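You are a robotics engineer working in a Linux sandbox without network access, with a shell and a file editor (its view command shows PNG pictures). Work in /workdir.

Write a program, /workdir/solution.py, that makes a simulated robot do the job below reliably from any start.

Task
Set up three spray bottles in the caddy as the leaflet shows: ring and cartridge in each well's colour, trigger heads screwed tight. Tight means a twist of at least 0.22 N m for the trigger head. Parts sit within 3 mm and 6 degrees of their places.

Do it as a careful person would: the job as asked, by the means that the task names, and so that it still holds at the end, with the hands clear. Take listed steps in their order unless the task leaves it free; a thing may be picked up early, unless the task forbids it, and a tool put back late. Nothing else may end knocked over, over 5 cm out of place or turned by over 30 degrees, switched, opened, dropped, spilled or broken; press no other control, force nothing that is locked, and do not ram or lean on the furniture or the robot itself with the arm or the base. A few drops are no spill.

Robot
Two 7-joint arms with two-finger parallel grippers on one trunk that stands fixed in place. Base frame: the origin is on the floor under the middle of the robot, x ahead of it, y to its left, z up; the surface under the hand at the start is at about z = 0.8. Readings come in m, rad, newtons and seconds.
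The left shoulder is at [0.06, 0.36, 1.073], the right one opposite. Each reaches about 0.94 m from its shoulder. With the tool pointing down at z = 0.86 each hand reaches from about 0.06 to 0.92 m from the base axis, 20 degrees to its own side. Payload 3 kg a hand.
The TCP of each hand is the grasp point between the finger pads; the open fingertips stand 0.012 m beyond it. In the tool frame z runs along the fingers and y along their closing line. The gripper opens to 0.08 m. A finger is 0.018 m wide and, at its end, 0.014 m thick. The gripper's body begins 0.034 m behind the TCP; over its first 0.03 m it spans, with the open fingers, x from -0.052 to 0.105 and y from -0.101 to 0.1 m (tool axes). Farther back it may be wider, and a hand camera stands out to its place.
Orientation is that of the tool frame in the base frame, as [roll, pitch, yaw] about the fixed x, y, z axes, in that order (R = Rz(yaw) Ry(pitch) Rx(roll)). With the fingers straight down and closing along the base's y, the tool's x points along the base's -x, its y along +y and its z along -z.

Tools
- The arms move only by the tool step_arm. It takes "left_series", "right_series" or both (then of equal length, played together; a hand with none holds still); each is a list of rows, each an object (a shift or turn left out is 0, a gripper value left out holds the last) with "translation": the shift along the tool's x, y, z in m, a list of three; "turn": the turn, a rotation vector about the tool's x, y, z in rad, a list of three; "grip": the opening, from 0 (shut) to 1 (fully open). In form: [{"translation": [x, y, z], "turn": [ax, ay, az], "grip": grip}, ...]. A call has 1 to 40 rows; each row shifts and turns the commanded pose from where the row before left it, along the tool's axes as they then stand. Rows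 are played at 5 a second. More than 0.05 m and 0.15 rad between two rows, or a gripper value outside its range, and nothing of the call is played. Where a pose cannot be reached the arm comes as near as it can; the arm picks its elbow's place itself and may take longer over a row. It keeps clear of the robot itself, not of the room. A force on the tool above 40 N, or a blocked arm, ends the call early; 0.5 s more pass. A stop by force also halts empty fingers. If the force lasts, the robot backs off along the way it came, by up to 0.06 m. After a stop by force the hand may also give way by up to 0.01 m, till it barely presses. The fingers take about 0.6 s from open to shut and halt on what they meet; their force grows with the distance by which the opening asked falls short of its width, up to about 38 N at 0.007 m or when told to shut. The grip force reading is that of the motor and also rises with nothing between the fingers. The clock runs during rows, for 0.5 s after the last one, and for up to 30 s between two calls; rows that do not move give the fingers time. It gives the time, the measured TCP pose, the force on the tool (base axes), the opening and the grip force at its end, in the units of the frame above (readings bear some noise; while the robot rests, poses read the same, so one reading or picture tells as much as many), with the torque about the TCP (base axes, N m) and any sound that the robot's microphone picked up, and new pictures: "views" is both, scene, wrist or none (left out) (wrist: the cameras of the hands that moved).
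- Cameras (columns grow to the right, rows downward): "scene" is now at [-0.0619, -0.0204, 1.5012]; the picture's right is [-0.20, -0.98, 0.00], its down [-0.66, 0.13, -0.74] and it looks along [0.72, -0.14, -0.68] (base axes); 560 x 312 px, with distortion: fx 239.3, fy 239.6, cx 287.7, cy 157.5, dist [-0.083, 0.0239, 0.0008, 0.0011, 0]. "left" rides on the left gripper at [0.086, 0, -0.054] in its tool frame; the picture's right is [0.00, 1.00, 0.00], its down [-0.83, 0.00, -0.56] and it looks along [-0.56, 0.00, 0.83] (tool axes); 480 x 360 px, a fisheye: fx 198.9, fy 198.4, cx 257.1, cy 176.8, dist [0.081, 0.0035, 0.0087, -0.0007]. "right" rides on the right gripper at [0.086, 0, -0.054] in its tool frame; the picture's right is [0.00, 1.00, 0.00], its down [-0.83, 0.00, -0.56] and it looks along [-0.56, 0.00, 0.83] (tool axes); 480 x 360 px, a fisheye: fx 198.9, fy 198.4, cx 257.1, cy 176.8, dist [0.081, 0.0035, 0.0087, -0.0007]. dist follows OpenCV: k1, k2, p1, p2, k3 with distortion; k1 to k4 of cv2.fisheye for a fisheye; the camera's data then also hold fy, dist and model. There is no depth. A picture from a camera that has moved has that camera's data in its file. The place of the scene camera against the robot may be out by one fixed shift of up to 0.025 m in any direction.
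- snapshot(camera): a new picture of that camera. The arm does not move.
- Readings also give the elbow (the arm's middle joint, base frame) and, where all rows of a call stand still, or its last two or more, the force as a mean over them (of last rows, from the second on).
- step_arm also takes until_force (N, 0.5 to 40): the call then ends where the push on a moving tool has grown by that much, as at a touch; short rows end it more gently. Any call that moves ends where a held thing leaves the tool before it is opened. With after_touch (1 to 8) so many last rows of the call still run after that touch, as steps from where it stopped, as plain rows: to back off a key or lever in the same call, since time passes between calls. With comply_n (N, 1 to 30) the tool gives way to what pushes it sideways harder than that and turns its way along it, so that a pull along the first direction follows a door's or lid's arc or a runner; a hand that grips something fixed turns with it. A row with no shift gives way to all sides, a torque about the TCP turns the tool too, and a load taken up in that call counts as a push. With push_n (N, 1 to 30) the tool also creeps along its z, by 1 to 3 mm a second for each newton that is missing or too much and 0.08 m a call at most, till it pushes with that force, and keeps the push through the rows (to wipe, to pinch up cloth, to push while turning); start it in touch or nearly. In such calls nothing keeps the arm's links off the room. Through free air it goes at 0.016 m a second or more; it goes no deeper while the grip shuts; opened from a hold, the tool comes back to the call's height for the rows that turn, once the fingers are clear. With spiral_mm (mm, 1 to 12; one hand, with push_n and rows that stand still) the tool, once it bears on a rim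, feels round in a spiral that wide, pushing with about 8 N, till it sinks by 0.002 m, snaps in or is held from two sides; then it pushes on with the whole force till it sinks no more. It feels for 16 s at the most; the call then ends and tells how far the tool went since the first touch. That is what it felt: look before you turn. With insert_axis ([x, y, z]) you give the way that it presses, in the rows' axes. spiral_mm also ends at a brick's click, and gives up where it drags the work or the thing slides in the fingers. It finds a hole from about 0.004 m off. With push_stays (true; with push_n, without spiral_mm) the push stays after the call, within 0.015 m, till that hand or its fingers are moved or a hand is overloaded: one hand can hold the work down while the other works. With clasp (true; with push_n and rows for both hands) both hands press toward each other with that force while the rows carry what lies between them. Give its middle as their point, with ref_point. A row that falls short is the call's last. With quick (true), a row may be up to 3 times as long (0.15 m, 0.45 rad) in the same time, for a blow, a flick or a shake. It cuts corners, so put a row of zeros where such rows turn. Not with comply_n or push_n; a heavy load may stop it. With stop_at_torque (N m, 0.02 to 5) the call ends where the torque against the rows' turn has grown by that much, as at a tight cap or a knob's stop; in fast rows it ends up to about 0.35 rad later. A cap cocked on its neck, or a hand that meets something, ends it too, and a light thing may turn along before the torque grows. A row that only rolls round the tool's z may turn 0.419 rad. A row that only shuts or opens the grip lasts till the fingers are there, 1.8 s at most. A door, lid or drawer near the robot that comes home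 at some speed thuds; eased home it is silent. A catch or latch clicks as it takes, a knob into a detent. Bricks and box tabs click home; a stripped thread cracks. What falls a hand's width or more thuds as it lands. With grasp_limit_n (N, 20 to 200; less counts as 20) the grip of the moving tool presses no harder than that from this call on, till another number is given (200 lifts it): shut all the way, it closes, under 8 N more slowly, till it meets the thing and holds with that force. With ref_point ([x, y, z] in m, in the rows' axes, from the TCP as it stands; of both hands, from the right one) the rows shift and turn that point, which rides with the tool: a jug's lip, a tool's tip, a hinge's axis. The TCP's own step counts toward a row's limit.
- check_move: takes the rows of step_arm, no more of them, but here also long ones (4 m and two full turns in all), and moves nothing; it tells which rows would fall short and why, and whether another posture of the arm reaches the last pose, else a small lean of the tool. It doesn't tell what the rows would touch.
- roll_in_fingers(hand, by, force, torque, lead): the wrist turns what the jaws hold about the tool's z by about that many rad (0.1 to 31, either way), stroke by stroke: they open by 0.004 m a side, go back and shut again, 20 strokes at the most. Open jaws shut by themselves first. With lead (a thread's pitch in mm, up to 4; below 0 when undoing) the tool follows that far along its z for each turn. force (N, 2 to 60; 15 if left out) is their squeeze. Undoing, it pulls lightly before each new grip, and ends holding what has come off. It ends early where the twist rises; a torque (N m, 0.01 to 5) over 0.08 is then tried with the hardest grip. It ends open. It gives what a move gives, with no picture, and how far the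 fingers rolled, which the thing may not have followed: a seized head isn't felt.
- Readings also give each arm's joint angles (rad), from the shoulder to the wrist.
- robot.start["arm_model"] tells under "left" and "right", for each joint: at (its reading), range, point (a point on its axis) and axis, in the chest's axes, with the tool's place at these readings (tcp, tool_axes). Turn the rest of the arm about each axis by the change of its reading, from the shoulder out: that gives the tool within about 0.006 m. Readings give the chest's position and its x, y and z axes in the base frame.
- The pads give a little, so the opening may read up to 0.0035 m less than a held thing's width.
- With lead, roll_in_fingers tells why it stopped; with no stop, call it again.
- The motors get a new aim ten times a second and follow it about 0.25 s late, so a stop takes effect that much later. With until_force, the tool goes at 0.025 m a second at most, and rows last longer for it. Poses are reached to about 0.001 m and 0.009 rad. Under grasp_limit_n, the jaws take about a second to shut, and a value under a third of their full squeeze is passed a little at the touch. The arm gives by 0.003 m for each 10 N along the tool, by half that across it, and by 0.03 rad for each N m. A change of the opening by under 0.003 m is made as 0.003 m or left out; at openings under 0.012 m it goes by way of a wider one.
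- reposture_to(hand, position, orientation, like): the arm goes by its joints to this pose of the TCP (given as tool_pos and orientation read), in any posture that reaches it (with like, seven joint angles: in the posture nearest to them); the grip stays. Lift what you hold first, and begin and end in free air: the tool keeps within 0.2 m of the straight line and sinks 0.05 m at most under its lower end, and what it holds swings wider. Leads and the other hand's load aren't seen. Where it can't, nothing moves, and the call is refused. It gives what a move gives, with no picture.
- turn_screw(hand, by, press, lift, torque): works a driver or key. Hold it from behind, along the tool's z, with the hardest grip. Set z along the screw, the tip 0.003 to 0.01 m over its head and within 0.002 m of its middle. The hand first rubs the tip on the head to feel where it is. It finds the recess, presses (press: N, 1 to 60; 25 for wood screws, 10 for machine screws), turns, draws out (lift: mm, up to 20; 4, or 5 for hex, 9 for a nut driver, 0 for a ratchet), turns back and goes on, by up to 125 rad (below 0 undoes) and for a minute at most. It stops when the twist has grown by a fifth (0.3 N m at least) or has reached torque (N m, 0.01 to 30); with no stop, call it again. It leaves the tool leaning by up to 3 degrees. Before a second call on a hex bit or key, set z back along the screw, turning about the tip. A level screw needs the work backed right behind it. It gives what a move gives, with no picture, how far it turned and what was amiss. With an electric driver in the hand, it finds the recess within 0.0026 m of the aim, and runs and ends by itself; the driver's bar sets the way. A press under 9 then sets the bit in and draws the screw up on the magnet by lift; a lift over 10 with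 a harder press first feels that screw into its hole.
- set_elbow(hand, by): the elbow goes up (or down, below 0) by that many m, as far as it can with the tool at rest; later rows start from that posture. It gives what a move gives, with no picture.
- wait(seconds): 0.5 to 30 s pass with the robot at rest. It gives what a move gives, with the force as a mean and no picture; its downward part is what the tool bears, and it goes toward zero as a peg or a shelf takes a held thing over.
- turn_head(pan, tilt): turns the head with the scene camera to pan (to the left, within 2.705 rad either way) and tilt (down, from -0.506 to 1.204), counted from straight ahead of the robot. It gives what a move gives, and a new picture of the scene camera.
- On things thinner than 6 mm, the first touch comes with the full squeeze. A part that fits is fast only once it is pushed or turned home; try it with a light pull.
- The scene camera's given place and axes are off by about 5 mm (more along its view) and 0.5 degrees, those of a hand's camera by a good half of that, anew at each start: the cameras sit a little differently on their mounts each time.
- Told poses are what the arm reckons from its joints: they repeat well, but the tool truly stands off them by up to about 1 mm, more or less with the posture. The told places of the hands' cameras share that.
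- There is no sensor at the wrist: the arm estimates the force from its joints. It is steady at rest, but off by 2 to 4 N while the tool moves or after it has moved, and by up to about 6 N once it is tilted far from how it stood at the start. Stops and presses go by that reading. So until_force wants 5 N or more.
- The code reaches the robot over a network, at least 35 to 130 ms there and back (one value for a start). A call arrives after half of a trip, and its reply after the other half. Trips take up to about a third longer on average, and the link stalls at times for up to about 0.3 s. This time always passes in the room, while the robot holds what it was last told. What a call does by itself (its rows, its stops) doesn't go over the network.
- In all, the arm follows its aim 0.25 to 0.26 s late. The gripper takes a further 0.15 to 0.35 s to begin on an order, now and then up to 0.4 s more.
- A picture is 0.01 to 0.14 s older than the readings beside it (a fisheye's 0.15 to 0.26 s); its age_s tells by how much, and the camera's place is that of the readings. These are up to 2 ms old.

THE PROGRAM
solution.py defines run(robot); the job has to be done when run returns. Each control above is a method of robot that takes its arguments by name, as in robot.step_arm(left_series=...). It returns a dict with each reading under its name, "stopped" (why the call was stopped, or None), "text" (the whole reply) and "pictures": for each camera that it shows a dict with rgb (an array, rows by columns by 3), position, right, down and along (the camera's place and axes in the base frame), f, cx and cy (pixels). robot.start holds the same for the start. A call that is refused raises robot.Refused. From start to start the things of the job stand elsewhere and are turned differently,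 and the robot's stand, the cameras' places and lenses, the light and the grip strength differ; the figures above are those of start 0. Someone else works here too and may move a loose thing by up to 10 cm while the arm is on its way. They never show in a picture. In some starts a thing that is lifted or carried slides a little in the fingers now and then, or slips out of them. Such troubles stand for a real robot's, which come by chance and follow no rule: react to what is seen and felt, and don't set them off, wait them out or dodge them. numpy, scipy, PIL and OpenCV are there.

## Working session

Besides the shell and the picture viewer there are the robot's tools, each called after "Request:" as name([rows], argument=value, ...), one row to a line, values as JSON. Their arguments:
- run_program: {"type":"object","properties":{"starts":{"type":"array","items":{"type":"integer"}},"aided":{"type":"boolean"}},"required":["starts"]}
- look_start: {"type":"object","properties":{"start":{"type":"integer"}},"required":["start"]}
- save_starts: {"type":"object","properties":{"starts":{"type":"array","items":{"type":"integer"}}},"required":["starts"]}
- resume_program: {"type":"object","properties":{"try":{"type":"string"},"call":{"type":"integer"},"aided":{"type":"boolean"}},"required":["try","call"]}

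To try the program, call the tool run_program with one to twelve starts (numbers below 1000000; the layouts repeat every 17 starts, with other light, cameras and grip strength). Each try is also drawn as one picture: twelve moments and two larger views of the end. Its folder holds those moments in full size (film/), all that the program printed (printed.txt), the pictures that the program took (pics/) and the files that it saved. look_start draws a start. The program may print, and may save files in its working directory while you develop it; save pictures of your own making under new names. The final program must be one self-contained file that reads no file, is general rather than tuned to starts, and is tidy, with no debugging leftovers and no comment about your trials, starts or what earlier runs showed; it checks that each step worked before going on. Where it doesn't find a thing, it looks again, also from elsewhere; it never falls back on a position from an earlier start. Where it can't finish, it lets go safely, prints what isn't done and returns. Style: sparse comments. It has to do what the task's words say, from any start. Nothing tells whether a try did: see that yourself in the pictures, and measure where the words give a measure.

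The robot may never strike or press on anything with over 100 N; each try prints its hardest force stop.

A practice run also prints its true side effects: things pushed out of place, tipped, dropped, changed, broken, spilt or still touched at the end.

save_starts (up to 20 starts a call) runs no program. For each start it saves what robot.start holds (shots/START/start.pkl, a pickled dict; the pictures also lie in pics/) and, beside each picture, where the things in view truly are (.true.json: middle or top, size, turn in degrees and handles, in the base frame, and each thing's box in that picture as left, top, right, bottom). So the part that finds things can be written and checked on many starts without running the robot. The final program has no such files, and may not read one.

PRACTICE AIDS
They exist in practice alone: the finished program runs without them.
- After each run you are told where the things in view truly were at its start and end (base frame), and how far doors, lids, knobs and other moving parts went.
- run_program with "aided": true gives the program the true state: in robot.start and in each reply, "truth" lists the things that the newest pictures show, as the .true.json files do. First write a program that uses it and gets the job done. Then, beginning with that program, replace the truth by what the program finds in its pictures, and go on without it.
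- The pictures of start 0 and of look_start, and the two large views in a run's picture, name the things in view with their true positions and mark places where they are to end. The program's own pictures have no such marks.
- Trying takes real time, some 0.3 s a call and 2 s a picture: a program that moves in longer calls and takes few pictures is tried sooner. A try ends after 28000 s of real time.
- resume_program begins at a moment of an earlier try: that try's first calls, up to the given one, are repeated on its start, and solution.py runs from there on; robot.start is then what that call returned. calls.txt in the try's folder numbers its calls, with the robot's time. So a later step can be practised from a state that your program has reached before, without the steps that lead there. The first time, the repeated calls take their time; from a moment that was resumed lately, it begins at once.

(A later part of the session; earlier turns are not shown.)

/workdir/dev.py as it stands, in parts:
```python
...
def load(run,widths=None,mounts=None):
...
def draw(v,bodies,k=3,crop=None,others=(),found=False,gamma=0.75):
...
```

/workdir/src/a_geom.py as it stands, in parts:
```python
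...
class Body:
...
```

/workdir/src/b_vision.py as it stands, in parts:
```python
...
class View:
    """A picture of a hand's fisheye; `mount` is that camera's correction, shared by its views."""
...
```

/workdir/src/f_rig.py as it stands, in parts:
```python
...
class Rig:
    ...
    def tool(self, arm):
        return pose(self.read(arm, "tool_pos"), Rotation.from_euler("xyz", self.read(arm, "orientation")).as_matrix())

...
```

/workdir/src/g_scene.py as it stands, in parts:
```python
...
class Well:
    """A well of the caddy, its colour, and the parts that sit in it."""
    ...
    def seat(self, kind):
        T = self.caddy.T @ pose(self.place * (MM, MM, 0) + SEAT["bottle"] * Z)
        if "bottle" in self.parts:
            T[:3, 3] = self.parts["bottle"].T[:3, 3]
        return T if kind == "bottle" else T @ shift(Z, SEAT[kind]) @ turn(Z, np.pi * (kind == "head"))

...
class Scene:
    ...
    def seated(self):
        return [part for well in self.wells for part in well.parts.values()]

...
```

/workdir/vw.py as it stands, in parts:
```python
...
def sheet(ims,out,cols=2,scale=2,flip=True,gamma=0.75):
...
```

```bash
cd /workdir && wc -l runs/021_start*/log.txt && head -120 runs/021_start10/log.txt | cut -c1-210
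```

```text
  122 runs/021_start10/log.txt
  133 runs/021_start16/log.txt
  255 total
[46 73s c68] FOUND hH[ 101 -216]t101:0.74 bC[  68 -114]t1:0.72 gR[  13 -381]t0:0.70 rR[ -32 -264]t2:0.70 hH[106 237]t99:0.69 rC[-152 -354]t0:0.67 bR[ 144 -312]t0:0.63 hH[-142  113]t102:0.63 bB[-148  306]t0:0.56
[46 73s c83] PLAN bottle [-148  306   58] -> well [ -35 -100    4] right cost 1 rough False w49 o66 z84 tilt 0/0
[51 111s c83]   track bottle #11 s0.54 d[-1.2  2.9] 0.8 err[-0.4  1.4  0.1] tilt 0/0 yaw -12.0
[57 123s c84]   grip #12 w46.8 s0.34>0.41 [-0.3  1.   0.6] [-0.4  1.6  0.4]  err[-0.3  1.6  0.4] tilt 0/1 yaw -1.0
[57 123s c84]   track caddy #12 s0.83 d[-0.1  0.8] -0.0 err[-0.3  0.8 -0.4] tilt 0/0 yaw -90.0
[63 135s c84]   track bottle #13 s0.53 d[0.4 0.5] -0.0 err[-1.2  1.3  0.3] tilt 0/0 yaw -1.0
[63 135s c85] PLAN bottle [-40 376  58] -> well [-35 101   4] left cost 1 rough False w49 o66 z84 tilt 0/0
[69 145s c86]   track bottle #14 s0.66 d[-1.   0.3] 1.5 err[-0.8 -1.2  0.1] tilt 0/0 yaw 165.0
[72 148s c86]   track bottle #15 s0.66 d[-0.1  0. ] 1.3 err[-0.9 -1.2  0.1] tilt 0/0 yaw 165.0
[79 164s c87]   grip #16 w46.8 s0.20>0.46 [-3.8 -0.7  0.4] [ 0.4 -1.  -0. ] USED err[ 0.6 -1.3 -0.1] tilt 1/1 yaw 0.0
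[79 164s c87]   track caddy #16 s0.75 d[ 1.1 -2.4] -0.0 err[ 0.8 -1.6 -0.4] tilt 0/0 yaw -90.0
[85 175s c87]   track bottle #17 s0.63 d[0.8 0.8] -0.0 err[ 0.8 -0.9  0.4] tilt 0/0 yaw -1.0
[85 175s c87] PLAN bottle [97 75 58] -> well [-34  -2   4] right cost 2 rough False w49 o66 z84 tilt 0/0
[89 184s c88]   track bottle #18 s0.58 d[-0.3  2. ] 0.9 err[-0.4  1.4  0.2] tilt 0/0 yaw -45.0
[97 199s c89]   grip #19 w46.8 s0.32>0.38 [-0.9 -0.6  0.6] [ 0.4 -1.1  0. ]  err[ 0.   1.4 -0.2] tilt 0/1 yaw 0.0
[97 199s c89]   track caddy #19 s0.82 d[-1.6  2.1] -0.1 err[-0.8  0.5 -0.4] tilt 0/0 yaw -90.0
[103 211s c89]   track bottle #20 s0.56 d[0.9 0.7] -0.0 err[-0.9  1.2  0.4] tilt 0/0 yaw 0.0
[103 211s c91] PLAN green ring [  13 -381    6] -> well [-36 -99  91] right cost 4 rough False w44 o58 z14 tilt 0/0
[109 221s c92]   track green ring #21 s0.70 d[1.4 2.2] 0.0 err[0.5 1.4 0.3] tilt 0/0 yaw 104.0
[117 235s c92]   grip #22 w43.2 s0.02>0.54 [-1.9  0.1 -0.9] [-0.  -2.4 -0. ] USED err[0.1 2.8 0.9] tilt 3/1 yaw 175.0
[117 235s c92]   track caddy #22 s0.74 d[0.7 0.1] 0.1 err[-0.1  0.6 -0.4] tilt 0/0 yaw -90.0
[117 235s c93]   track bottle #22 s0.46 d[0.1 0. ] -0.0 err[-1.   1.1  0.3] tilt 0/0 yaw -1.0
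[123 246s c93]   track green ring #23 s0.66 d[-0.3 -0.3] -0.0 err[-0.3  1.7  0.9] tilt 0/0 yaw 175.0
[123 246s c95] PLAN red ring [ -32 -264    9] -> well [-34 101  91] right cost 4 rough False w44 o58 z14 tilt 2/0
[126 252s c96]   track red ring #24 s0.74 d[-0.   0.6] 0.0 err[-1.   0.7  2.7] tilt 2/0 yaw -171.0
[134 265s c96]   grip #25 w42.8 s0.44>0.55 [-3.2  0.3  1.9] [-0.3 -2.9  0. ] USED err[0.  3.2 0.2] tilt 3/2 yaw -126.0
[134 265s c96]   track caddy #25 s0.79 d[-0.8 -0.1] -0.0 err[-0.8  0.4 -0.4] tilt 0/0 yaw -90.0
[134 265s c96]   track bottle #25 s0.58 d[-0.3 -0.1] 0.0 err[-1.   1.1  0.4] tilt 0/0 yaw -1.0
[140 277s c97]   track red ring #26 s0.65 d[0.2 0.7] -0.0 err[-0.8  1.8  0.9] tilt 0/0 yaw -126.0
[140 277s c98] PLAN blue ring [ 144 -312    6] -> well [-35   1  91] right cost 4 rough False w44 o58 z14 tilt 0/0
[145 284s c98]   track blue ring #27 s0.72 d[-0.9  2.7] 0.0 err[-0.9  2.   0.3] tilt 0/0 yaw -126.0
[153 300s c99]   grip #28 w43.2 s0.10>0.49 [-0.3  0.3 -2.1] [-0.2 -0.4  0. ] USED err[-0.6  2.5  1.8] tilt 0/0 yaw -129.0
[153 300s c99]   track caddy #28 s0.80 d[ 0.4 -0.1] 0.0 err[-0.4  0.3 -0.4] tilt 0/0 yaw -90.0
[153 300s c99]   track bottle #28 s0.46 d[-0.3 -0.3] -0.0 err[-0.8  0.7  0.4] tilt 0/0 yaw 0.0
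[155 306s c99]   slide off [0.7 0.2 1.7] [-0.2 -0.2 -0.4] [0.9 1.4 1.4]
[159 312s c100]   track blue ring #29 s0.67 d[ 0.1 -0.1] -0.0 err[-0.7  1.6  0.9] tilt 0/0 yaw -130.0
[159 312s c102] PLAN red cartridge [-152 -354   25] -> well [-34 101  89] right cost 2 rough False w28 o42 z48 tilt 0/0
[163 319s c103]   track red cartridge #30 s0.56 d[0.9 0.8] 0.0 err[-0.5  1.3  0.7] tilt 0/0 yaw 51.0
[170 334s c103]   grip #31 w26.4 s0.36>0.40 [ 0.5  0.3 -1.9] [-0.2 -2.2 -0.1] USED err[-1.   1.3  1.7] tilt 2/2 yaw 30.0
[170 334s c104]   track caddy #31 s0.68 d[-0.5  0.3] 0.1 err[-0.9  0.6 -0.4] tilt 0/0 yaw -90.0
[170 334s c104]   track bottle #31 s0.65 d[ 0.7 -0.2] -0.0 err[0.3 1.1 0.4] tilt 0/0 yaw -1.0
[176 347s c104]   track red cartridge #32 s0.56 d[-0.5 -0.1] -0.0 err[-1.3  1.   0.1] tilt 0/0 yaw 29.0
[176 347s c106] PLAN blue cartridge [  68 -114   27] -> well [-35   1  89] right cost 4 rough False w28 o42 z54 tilt 1/0
[180 356s c106]   track blue cartridge #33 s0.88 d[0.2 0.4] 0.0 err[-0.3  0.4  2.6] tilt 1/0 yaw -16.0
[188 372s c107]   grip #34 w26.0 s0.20>0.52 [ 0.1  1.4 -0.6] [-1.  -1.6 -0.1]  err[ 0.4 -0.5  1.9] tilt 0/1 yaw -135.0
[188 372s c107]   track caddy #34 s0.64 d[ 0.3 -0.2] -0.1 err[-0.6  0.4 -0.4] tilt 0/0 yaw -90.0
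[188 372s c107]   track bottle #34 s0.70 d[0.4 0. ] -0.0 err[-0.6  0.9  0.4] tilt 0/0 yaw 0.0
[194 383s c108]   track blue cartridge #35 s0.54 d[0.  0.9] -0.0 err[0.4 1.8 0.1] tilt 0/0 yaw -139.0
[194 383s c108] PLAN green cartridge [  70 -423    2] -> well [-35 -99  89] right cost 6 rough False w28 o42 z48 tilt 11/75
[197 389s c109]   track green cartridge #36 s0.56 d[0.  1.4] -0.1 err[-0.8  0.6  2.2] tilt 86/86 yaw -5.0
[206 408s c109]   grip #37 w26.0 s0.34>0.49 [-3.5 -0.3  1. ] [ 0.  -2.2  0.2] USED err[ 1.2 -0.3 -4.1] tilt 2/3 yaw 116.0
[206 408s c109]   track caddy #37 s0.83 d[ 0.3 -4.9] 0.2 err[-0.4 -4.5 -0.4] tilt 0/0 yaw -90.0
[206 408s c110]   track bottle #37 s0.66 d[0.4 1.4] -0.0 err[-0.5 -1.6  0.3] tilt 0/0 yaw -1.0
[212 420s c110]   track green cartridge #38 s0.47 NONE err[ 0.5 -1.6  0.1] tilt 0/0 yaw 118.0
[212 420s c110] TROUBLE the green cartridge is not where it was put
[225 440s c113]   track blue cartridge #42 s0.55 d[-0.6 -1.2] -0.0 err[0.4 0.6 0.1] tilt 0/0 yaw -139.0
[225 440s c114]   track green cartridge #42 s0.45 NONE err[0.4 3.3 0.1] tilt 0/0 yaw 118.0
[225 440s c116] FOUND hH[ 100 -217]t101:0.74 hH[106 237]t99:0.69 hH[-142  113]t102:0.63 missing ['green cartridge'] fixed 2
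[262 500s c123]   track red cartridge #52 s0.48 NONE err[-0.5  0.   0.1] tilt 0/0 yaw 29.0
[262 500s c123]   track blue cartridge #52 s0.47 NONE err[0.8 1.1 0.1] tilt 0/0 yaw -139.0
[262 500s c124]   track green ring #52 s0.52 d[0.  0.7] 0.0 err[-0.3  0.6  1.1] tilt 0/0 yaw 176.0
[317 633s c174] FOUND hH[ 101 -216]t102:0.71 hH[106 237]t99:0.71 hH[-142  113]t102:0.61 missing ['red cartridge', 'green cartridge', 'blue cartridge'] fixed 2
[317 633s c174] TROUBLE a cartridge is missing
[355 699s c180]   track red ring #77 s0.49 NONE err[-0.4  1.2  0.9] tilt 0/0 yaw -126.0
[355 699s c181]   track blue ring #77 s0.52 d[ 0.1 -0.3] 0.0 err[-0.4  0.8  1. ] tilt 0/0 yaw -130.0
[355 699s c181]   track green ring #77 s0.54 d[-0.   0.8] 0.0 err[-0.3  0.8  1.1] tilt 0/0 yaw 176.0
[410 831s c229] FOUND hH[ 101 -216]t102:0.72 hH[106 237]t99:0.68 hH[-142  113]t102:0.61 missing ['red ring', 'red cartridge', 'green cartridge', 'blue cartridge'] fixed 2
[410 831s c229] TROUBLE a ring is missing
[448 896s c235]   track bottle #102 s0.28 NONE err[0.1 0.3 0.4] tilt 0/0 yaw -1.0
[448 896s c236]   track blue ring #102 s0.56 d[ 0.1 -0.3] -0.0 err[-0.4  0.9  1.1] tilt 0/0 yaw -130.0
[448 896s c236]   track green ring #102 s0.53 d[-0.1  0.8] -0.0 err[-0.5  0.9  1.1] tilt 0/0 yaw 176.0
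[501 1075s c340] FOUND hH[ 101 -216]t102:0.72 hH[106 237]t99:0.70 hH[-142  113]t102:0.62 missing ['bottle', 'red ring', 'red cartridge', 'green cartridge', 'blue cartridge'] fixed 2
[501 1075s c340] TROUBLE a bottle is missing
[539 1145s c345]   track blue ring #127 s0.53 d[ 0.4 -0.3] 0.0 err[-0.1  0.7  1.1] tilt 0/0 yaw -130.0
[539 1145s c345]   track green ring #127 s0.55 d[0.2 0.8] -0.0 err[-0.1  0.7  1.1] tilt 0/0 yaw 176.0
[592 1301s c425] FOUND hH[ 101 -216]t101:0.71 hH[106 237]t99:0.68 hH[-142  113]t102:0.63 missing ['bottle', 'red ring', 'red cartridge', 'green cartridge', 'blue cartridge'] fixed 2
[592 1301s c425] TROUBLE a bottle is missing
[630 1369s c430]   track blue ring #152 s0.54 d[ 0.  -0.4] 0.0 err[-0.5  0.8  1. ] tilt 0/0 yaw -130.0
[630 1369s c431]   track green ring #152 s0.53 d[0.  0.9] -0.0 err[-0.4  0.9  1.1] tilt 0/0 yaw 176.0
[691 1541s c514] FOUND hH[ 101 -216]t101:0.72 hH[106 237]t99:0.69 hH[-142  113]t103:0.60 missing ['bottle', 'red ring', 'red cartridge', 'green cartridge', 'blue cartridge'] fixed 2
[691 1541s c514] TROUBLE a bottle is missing
[729 1606s c519]   track blue ring #177 s0.53 d[ 0.3 -0.1] 0.0 err[-0.3  1.   1.1] tilt 0/0 yaw -130.0
[729 1606s c519]   track green ring #177 s0.53 d[0.1 0.9] 0.0 err[-0.3  0.9  1.2] tilt 0/0 yaw 176.0
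[784 1772s c611] FOUND hH[ 101 -216]t101:0.71 hH[106 237]t99:0.69 hH[-142  113]t102:0.61 missing ['bottle', 'red ring', 'red cartridge', 'green cartridge', 'blue cartridge'] fixed 2
[784 1772s c611] TROUBLE a bottle is missing
[822 1847s c619]   track blue ring #202 s0.51 d[-0.1  0.2] -0.0 err[-0.6  1.4  1.1] tilt 0/0 yaw -130.0
[822 1847s c620]   track green ring #202 s0.55 d[-0.2  0.8] 0.0 err[-0.4  0.9  1.2] tilt 0/0 yaw 176.0
[882 2032s c726] FOUND hH[ 101 -216]t101:0.73 hH[106 237]t99:0.69 hH[-142  113]t103:0.57 missing ['bottle', 'red ring', 'red cartridge', 'green cartridge', 'blue cartridge'] fixed 2
[882 2032s c726] TROUBLE a bottle is missing
[923 2116s c732]   track blue ring #227 s0.55 d[ 0.  -0.3] 0.0 err[-0.5  0.7  1.1] tilt 0/0 yaw -130.0
[923 2116s c733]   track green ring #227 s0.54 d[-0.1  0.9] -0.0 err[-0.5  0.8  1.2] tilt 0/0 yaw 176.0
[979 2275s c820] FOUND hH[ 101 -216]t102:0.73 hH[106 237]t99:0.66 hH[-142  113]t103:0.58 missing ['bottle', 'red ring', 'red cartridge', 'green cartridge', 'blue cartridge'] fixed 2
[979 2275s c820] TROUBLE a bottle is missing
[1020 2356s c825]   track blue ring #252 s0.56 d[-0.1 -0.6] 0.0 err[-0.4  0.7  1.1] tilt 0/0 yaw -130.0
[1020 2356s c826]   track green ring #252 s0.55 d[-0.2  0.8] -0.0 err[-0.4  0.9  1.2] tilt 0/0 yaw 176.0
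[1076 2507s c903] FOUND hH[ 101 -216]t101:0.72 hH[106 238]t99:0.65 hH[-142  113]t103:0.61 missing ['bottle', 'red ring', 'red cartridge', 'green cartridge', 'blue cartridge'] fixed 2
[1076 2507s c903] TROUBLE a bottle is missing
[1117 2589s c908]   track blue ring #277 s0.51 d[ 0.1 -0.3] 0.0 err[-0.4  0.9  1.1] tilt 0/0 yaw -130.0
[1117 2589s c909]   track green ring #277 s0.55 d[-0.2  0.8] -0.0 err[-0.5  0.9  1.2] tilt 0/0 yaw 176.0
[1171 2736s c983] FOUND hH[ 101 -216]t101:0.73 hH[106 237]t99:0.67 hH[-142  113]t103:0.60 missing ['bottle', 'red ring', 'red cartridge', 'green cartridge', 'blue cartridge'] fixed 2
[1171 2736s c983] TROUBLE a bottle is missing
[1209 2807s c988]   track blue ring #302 s0.53 d[ 0.2 -0.5] 0.0 err[-0.2  0.7  1.1] tilt 0/0 yaw -130.0
[1209 2807s c989]   track green ring #302 s0.53 d[0.1 0.8] 0.0 err[-0.2  0.9  1.2] tilt 0/0 yaw 176.0
[1262 2973s c1080] FOUND hH[ 101 -216]t101:0.73 hH[106 237]t99:0.67 hH[-142  113]t103:0.60 rC[-148 -357]t96:0.75 missing ['bottle', 'red ring', 'green cartridge', 'blue cartridge'] fixed 2
[1262 2973s c1086] TROUBLE a bottle is missing
[1300 3046s c1092]   track blue ring #327 s0.53 d[ 0.  -0.3] -0.0 err[-0.6  1.   1.1] tilt 0/0 yaw -130.0
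[1300 3046s c1092]   track green ring #327 s0.51 d[0.2 0.7] 0.0 err[-0.1  0.9  1.2] tilt 0/0 yaw 176.0
[1359 3210s c1180] FOUND hH[ 101 -216]t101:0.74 hH[106 237]t99:0.67 hH[-142  113]t102:0.61 missing ['bottle', 'red ring', 'red cartridge', 'green cartridge', 'blue cartridge'] fixed 2
[1359 3210s c1181] TROUBLE a bottle is missing
[1400 3296s c1186]   track blue ring #352 s0.54 d[-0.  -0.2] 0.0 err[-0.5  1.   1.1] tilt 0/0 yaw -130.0
[1400 3296s c1187]   track green ring #352 s0.57 d[-0.1  0.8] -0.0 err[-0.3  0.8  1.2] tilt 0/0 yaw 176.0
[1456 3461s c1287] FOUND hH[ 101 -216]t101:0.74 hH[106 237]t99:0.68 hH[-142  113]t103:0.61 missing ['bottle', 'red ring', 'red cartridge', 'green cartridge', 'blue cartridge'] fixed 2
[1456 3461s c1287] TROUBLE a bottle is missing
[1497 3552s c1293]   track blue ring #377 s0.52 d[ 0.1 -0.3] 0.0 err[-0.5  0.9  1.1] tilt 0/0 yaw -130.0
[1497 3552s c1294]   track green ring #377 s0.55 d[0.1 0.6] 0.0 err[-0.3  0.7  1.2] tilt 0/0 yaw 176.0
[1553 3702s c1373] FOUND hH[ 101 -216]t102:0.73 hH[106 237]t99:0.69 hH[-142  113]t103:0.62 missing ['bottle', 'red ring', 'red cartridge', 'green cartridge', 'blue cartridge'] fixed 2
[1553 3702s c1373] TROUBLE a bottle is missing
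[1594 3785s c1378]   track blue ring #402 s0.54 d[ 0.1 -0.3] 0.0 err[-0.3  1.   1.1] tilt 0/0 yaw -130.0
[1594 3785s c1379]   track green ring #402 s0.57 d[0.1 0.7] -0.0 err[-0.2  0.9  1.2] tilt 0/0 yaw 176.0
[1648 3936s c1455] FOUND hH[ 101 -216]t102:0.72 hH[106 237]t99:0.69 hH[-142  113]t103:0.60 missing ['bottle', 'red ring', 'red cartridge', 'green cartridge', 'blue cartridge'] fixed 2
```

```bash
cd /workdir && head -62 runs/021_start16/log.txt | cut -c1-200; cat vw.py; cat dev.py | head -60; ls runs/021_start10 | head; ls runs/021_start10/pics | head -5
```

```text
[46 76s c58] FOUND gR[ 113 -284]t1:0.85 bR[ 132 -378]t0:0.80 hH[  -1 -241]t102:0.80 rR[-171 -250]t25:0.78 hH[ 62 -86]t102:0.77 hH[-27 256]t101:0.75 rC[40 38]t0:0.65 gC[-139  -85]t0:0.63 bC[-156 -143]t
[46 76s c77] PLAN bottle [-125  138   58] -> well [ -36 -100    4] right cost 1 rough False w49 o66 z84 tilt 0/0
[51 114s c78]   track bottle #11 s0.71 d[-1.8 -0.5] -1.0 err[-1.7 -0.3  0.1] tilt 0/0 yaw 96.0
[57 126s c78]   grip #12 w46.0 s0.31>0.41 [ 0.2  0.6 -0.9] [-0.3  0.1  0.1]  err[-0.7 -0.6 -0.6] tilt 0/1 yaw 90.0
[57 126s c78]   track caddy #12 s0.84 d[-0.5 -0.5] -0.0 err[-1.2 -0.3 -0.5] tilt 0/0 yaw -90.0
[63 139s c79]   track bottle #13 s0.56 d[0.  0.5] 0.0 err[-1.6  0.1  0.2] tilt 0/0 yaw 90.0
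[63 139s c80] PLAN bottle [ 96 275  58] -> well [-35  99   4] left cost 1 rough False w49 o66 z84 tilt 0/0
[68 149s c81]   track bottle #14 s0.78 d[-1.4  0.5] 0.3 err[0.6 0.2 0.1] tilt 0/0 yaw 108.0
[74 162s c82]   grip #15 w46.0 s0.37>0.48 [-0.3  0.2  2.8] [0.2 1.9 0.4] USED err[ 1.  -1.6 -2.4] tilt 2/1 yaw 90.0
[74 162s c82]   track caddy #15 s0.85 d[1.7 1. ] -0.1 err[ 0.5  0.7 -0.5] tilt 0/0 yaw -90.0
[80 174s c82]   track bottle #16 s0.70 d[ 0.5 -0.3] -0.0 err[0.6 0.3 0.2] tilt 0/0 yaw 90.0
[80 174s c83] PLAN bottle [-127  306   58] -> well [-34   0   4] left cost 1 rough False w49 o66 z84 tilt 0/0
[83 178s c83]   track bottle #17 s0.71 d[-1.2  0.2] 0.9 err[0.8 0.5 0.1] tilt 0/0 yaw 7.0
[91 193s c84]   grip #18 w46.0 s0.20>0.46 [-0.6  0.1  0.7] [0.  1.9 0.1]  err[0.5 1.1 0.2] tilt 0/1 yaw 0.0
[91 193s c84]   track caddy #18 s0.78 d[0.5 0.2] 0.0 err[ 1.   0.9 -0.5] tilt 0/0 yaw -90.0
[97 206s c85]   track bottle #19 s0.64 d[ 0.3 -0.6] 0.0 err[1.3 1.3 0.2] tilt 0/0 yaw 0.0
[97 206s c89] PLAN green ring [ 113 -284    8] -> well [-34 -99  90] right cost 4 rough False w44 o58 z14 tilt 1/0
[102 219s c89]   track green ring #20 s0.79 d[-0.1  0.6] -0.0 err[-1.7 -0.   1.9] tilt 1/0 yaw 163.0
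[110 234s c90]   grip #21 w42.8 s0.15>0.43 [-3.8  0.6  0.8] [-0.3 -1.4  0. ] USED err[-0.6  1.4 -0. ] tilt 1/1 yaw -107.0
[110 234s c90]   track caddy #21 s0.74 d[-2.2 -0.8] 0.1 err[-1.1  0.1 -0.5] tilt 0/0 yaw -90.0
[110 234s c90]   track bottle #21 s0.45 d[-0.2 -0.5] -0.0 err[-1.7  0.1  0.2] tilt 0/0 yaw 90.0
[116 246s c90]   track green ring #22 s0.70 d[-0.1  0.9] 0.0 err[-1.8  0.9  0.7] tilt 0/0 yaw -106.0
[116 246s c92] PLAN blue ring [ 132 -378    6] -> well [-36  -1  90] right cost 4 rough False w44 o58 z14 tilt 0/0
[119 252s c93]   track blue ring #23 s0.77 d[0.2 2.3] -0.0 err[-1.1  0.8  0.3] tilt 0/0 yaw 120.0
[127 266s c93]   grip #24 w42.6 s0.10>0.49 [-3.   0.6 -0.1] [-0.3 -2.  -0. ] USED err[-0.2  2.8 -0.2] tilt 2/0 yaw 169.0
[127 266s c94]   track caddy #24 s0.78 d[-0.4 -0.7] -0.1 err[-1.5 -0.6 -0.5] tilt 0/0 yaw -90.0
[127 266s c94]   track bottle #24 s0.47 d[0.1 0.1] 0.0 err[-1.2 -0.   0.2] tilt 0/0 yaw 0.0
[133 278s c94]   track blue ring #25 s0.70 d[-0.4  1.5] -0.0 err[-1.6  0.5  0.8] tilt 0/0 yaw 169.0
[133 278s c96] PLAN red ring [-171 -250    4] -> well [-35  99  90] right cost 6 rough False w44 o58 z16 tilt 14/15
[138 287s c97]   track red ring #26 s0.75 d[-0.5 -0.6] -4.1 err[-2.4 -0.3  0.9] tilt 25/25 yaw -73.0
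[146 302s c97]   grip #27 w42.1 s0.09>0.66 [-1.7  0.5  6.4] [-0.2 -0.1 -0.1] USED err[-0.5  0.8  0.6] tilt 0/1 yaw -34.0
[146 302s c98]   track caddy #27 s0.74 d[0.4 0.6] 0.2 err[-1.2  0.  -0.5] tilt 0/0 yaw -90.0
[146 302s c98]   track bottle #27 s0.64 d[0.3 0. ] 0.0 err[-1.3 -0.2  0.2] tilt 0/0 yaw 90.0
[152 314s c98]   track red ring #28 s0.64 d[-0.3 -0.1] 0.0 err[-0.6  0.6  0.8] tilt 0/0 yaw -34.0
[152 314s c106] PLAN green cartridge [-139  -85   25] -> well [ -36 -100   88] right cost 2 rough False w28 o42 z48 tilt 0/0
[157 329s c107]   track green cartridge #29 s0.63 d[-0.5 -0.6] -0.0 err[-1.6  0.2  0.7] tilt 0/0 yaw -149.0
[164 342s c108]   grip #30 w26.0 s0.38>0.50 [-1.4 -0.3  1.3] [ 0.3 -1.   0. ] USED err[ 0.4  0.4 -1.1] tilt 1/2 yaw 170.0
[164 342s c108]   track caddy #30 s0.69 d[-0.3  0.5] -0.0 err[-1.4  0.6 -0.5] tilt 0/0 yaw -90.0
[164 342s c108]   track bottle #30 s0.62 d[0.1 0.1] 0.0 err[-1.7  0.7  0.2] tilt 0/0 yaw 90.0
[170 354s c108]   track green cartridge #31 s0.64 d[-1.6 -0.3] -0.0 err[-2.3  0.4 -0.1] tilt 0/0 yaw 171.0
[170 354s c114] PLAN blue cartridge [-156 -143   25] -> well [-36   0  88] right cost 2 rough False w28 o42 z48 tilt 0/0
[173 363s c114]   track blue cartridge #32 s0.71 d[-0.2 -0.5] 0.0 err[-1.5  0.1  0.7] tilt 0/0 yaw 122.0
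[180 377s c115]   grip #33 w26.2 s0.23>0.51 [ 0.  -0.7  2.2] [ 0.7 -0.3  0. ] USED err[-0.1  0.6 -1.4] tilt 1/2 yaw 67.0
[180 377s c115]   track caddy #33 s0.68 d[-0.6 -0.1] -0.0 err[-2.1  0.5 -0.5] tilt 0/0 yaw -90.0
[180 377s c115]   track bottle #33 s0.69 d[-0.4  0.9] 0.0 err[-2.1  0.9  0.2] tilt 0/0 yaw 1.0
[186 389s c115]   track blue cartridge #34 s0.60 d[-0.9 -0.1] -0.0 err[-3.  -0.2 -0. ] tilt 0/0 yaw 64.0
[186 389s c117] PLAN red cartridge [40 38 25] -> well [-36 100  88] right cost 3 rough False w28 o42 z48 tilt 15/15
[190 399s c118]   track red cartridge #35 s0.63 d[-0.1 -0.3] 0.0 err[-0.4 -0.6  0.7] tilt 0/0 yaw -175.0
[197 412s c119]   grip #36 w26.2 s0.24>0.50 [ 0.3  1.1 -1.1] [-0.8 -2.5  0.3] USED err[-0.8 -1.9  1.1] tilt 3/1 yaw 102.0
[197 412s c119]   track caddy #36 s0.74 d[ 0.3 -1.7] -0.1 err[-1.7 -1.2 -0.5] tilt 0/0 yaw -90.0
[197 412s c119]   track bottle #36 s0.82 d[-0.3  0. ] -0.0 err[-1.8 -1.5  0.2] tilt 0/0 yaw 90.0
[199 418s c119]   slide off [1.2 0.6 1.1] [-0.1  0.1  0. ] [-0.5  0.7  2.3]
[203 424s c119]   track red cartridge #37 s0.45 NONE err[-1.8 -1.5 -0. ] tilt 0/0 yaw 101.0
[203 424s c119] TROUBLE the red cartridge is not where it was put
[218 452s c123]   track red cartridge #41 s0.44 NONE err[-1.8 -0.  -0.1] tilt 0/0 yaw 101.0
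[218 452s c123]   track blue cartridge #41 s0.53 d[ 0.  -0.5] 0.0 err[-2.4 -0.9 -0. ] tilt 0/0 yaw 64.0
[218 452s c125] FOUND hH[   0 -240]t102:0.80 hH[ 63 -85]t102:0.77 hH[-27 258]t101:0.67 missing ['red cartridge'] fixed 2
[255 516s c132]   track red ring #51 s0.59 d[-0.1  0.2] 0.0 err[-0.9  0.2  0.8] tilt 0/0 yaw -33.0
[255 516s c132]   track blue cartridge #51 s0.50 NONE err[-1.6 -0.3 -0.1] tilt 0/0 yaw 64.0
[255 516s c133]   track green cartridge #51 s0.45 NONE err[-1.6  0.2 -0.1] tilt 0/0 yaw 171.0
[315 661s c183] FOUND hH[  -1 -241]t102:0.79 hH[ 63 -85]t101:0.75 hH[-27 256]t101:0.74 missing ['red cartridge', 'green cartridge', 'blue cartridge'] fixed 2
[315 661s c183] TROUBLE a cartridge is missing
import sys,cv2,numpy as np
def sheet(ims,out,cols=2,scale=2,flip=True,gamma=0.75):
    L=[]
    for im in ims:
        if isinstance(im,str): im=cv2.imread(im)[:,:,::-1]
        im=np.ascontiguousarray(im)
        if flip: im=im[::-1,::-1]
        im=cv2.resize(im,None,fx=scale,fy=scale,interpolation=cv2.INTER_CUBIC) if scale!=1 else im
        L.append((255*(im/255.)**gamma).astype(np.uint8))
    h=max(i.shape[0] for i in L); w=max(i.shape[1] for i in L)
    rows=(len(L)+cols-1)//cols
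    W=np.zeros((rows*h,cols*w,3),np.uint8)
    for k,im in enumerate(L): W[k//cols*h:k//cols*h+im.shape[0],k%cols*w:k%cols*w+im.shape[1]]=im
    cv2.imwrite(out,W[:,:,::-1])
import pickle,glob,os,time,sys
import numpy as np, cv2
np.set_printoptions(suppress=True,linewidth=200,precision=4)
for f in sorted(glob.glob('/workdir/src/*.py')): exec(compile(open(f).read(),f,'exec'))
from vw import sheet
def load(run,widths=None,mounts=None):
    if isinstance(run,int): run=os.path.basename((glob.glob(f'/workdir/runs/018_start{run}')+glob.glob(f'/workdir/runs/019_start{run}'))[0])
    S=pickle.load(open(f'/workdir/runs/{run}/shots.pkl','rb'))
    M=mounts or {'left':np.zeros(6),'right':np.zeros(6)}
    V=[]
    for i,s in enumerate(S):
        v=View(s,pose(*s['tool']),0.08 if widths is None else widths[i],M[s['hand']]); v.raw=s['rgb']; v.tag=s['tag']; v.truth=s['truth']; v.hand=s['hand']; V.append(v)
    th={(t['name'],tuple(t['centre'])):t for s in S for t in (s['truth'] or [])}
    return V,M,list(th.values())
def draw(v,bodies,k=3,crop=None,others=(),found=False,gamma=0.75):
    im=cv2.resize((255*np.clip(v.rgb/1.3,0,1)**gamma).astype(np.uint8),None,fx=k,fy=k,interpolation=cv2.INTER_CUBIC)
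    for b in bodies:
        e=Edges(b,v,2,[o for o in list(bodies)+list(others) if o is not b])
        if not e.count: continue
        for p,n,m,t in zip(e.uv,e.normal,e.miss,e.trust):
            cv2.circle(im,tuple(np.round(((p+.5)*k-.5)*4).astype(int)),3,(255,255,0) if t*np.exp(-(m/.9)**2)>.4 else (255,0,255),-1,shift=2)
    if crop is not None:
        c,r=crop; c=v.project(np.array(c)); im=cv2.getRectSubPix(im,(int(2*r*k),int(2*r*k)),tuple(map(float,c*k)))
    return im
calls.txt
dev.pkl
film
film.png
log.txt
pics
printed.txt
solution.py
start.pkl
000_left.json
000_left.png
000_right.json
000_right.png
000_scene.json
```

```bash
cd /workdir && cat >> dev.py <<'EOF'
def undump(d):
    def B(x):
        b = Body(x[0], x[1]); b.moves = x[2]; return b
    fixed = [B(x) for x in d["fixed"]]; sc = Scene(B(d["board"]), fixed[0]); sc.fixed, sc.zones, sc.thread = fixed, d["zones"], d["thread"]
    sc.loose = [B(x) for x in d["loose"]]
    for place, colour, parts in d["wells"]:
        w = Well(sc.caddy, place, colour); w.parts = {b.kind: b for b in map(B, parts)}; sc.wells.append(w)
    return sc
_RUN={}
def rundata(run):
    if run not in _RUN: _RUN[run]=pickle.load(open(f'/workdir/runs/{run}/dev.pkl','rb'))
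    return _RUN[run]
def shot(run,i):
    s=rundata(run)[1][i]; p=dict(s['picture']); p['rgb']=cv2.imdecode(p['rgb'],1)
    m=np.zeros(6) if not s['scene'] else s['scene']['mounts'][s['hand']=='left'].copy()
    v=View(p,s['tool'],s['width'],m); v.raw=p['rgb']; v.truth=s['truth']; v.hand=s['hand']; v.call=s['call']
    v.scene=undump(s['scene']) if s['scene'] else None
    v.held=Body(s['held'][0],s['tool']@s['held'][1]) if s['held'] else None
    return v
EOF
cat > t14.py <<'EOF'
from dev import *
ims=[]
for run,i in (('021_start10',32),('021_start10',38),('021_start10',37),('021_start16',37),('021_start16',34),('021_start16',27)):
    v=shot(run,i); sc=v.scene
    bs=sc.seated()+([v.held] if v.held else [])
    w=min(sc.wells,key=lambda w:np.linalg.norm((w.seat('ring')[:2,3]-v.tool[:2,3])))
    ims.append(draw(v,bs,k=4,crop=(w.seat('ring')[:3,3]+0.02*Z,65),others=[sc.caddy]))
sheet(ims,'v/a.png',cols=3,scale=1,gamma=1)
EOF
python t14.py
```

```text
(no output)
```

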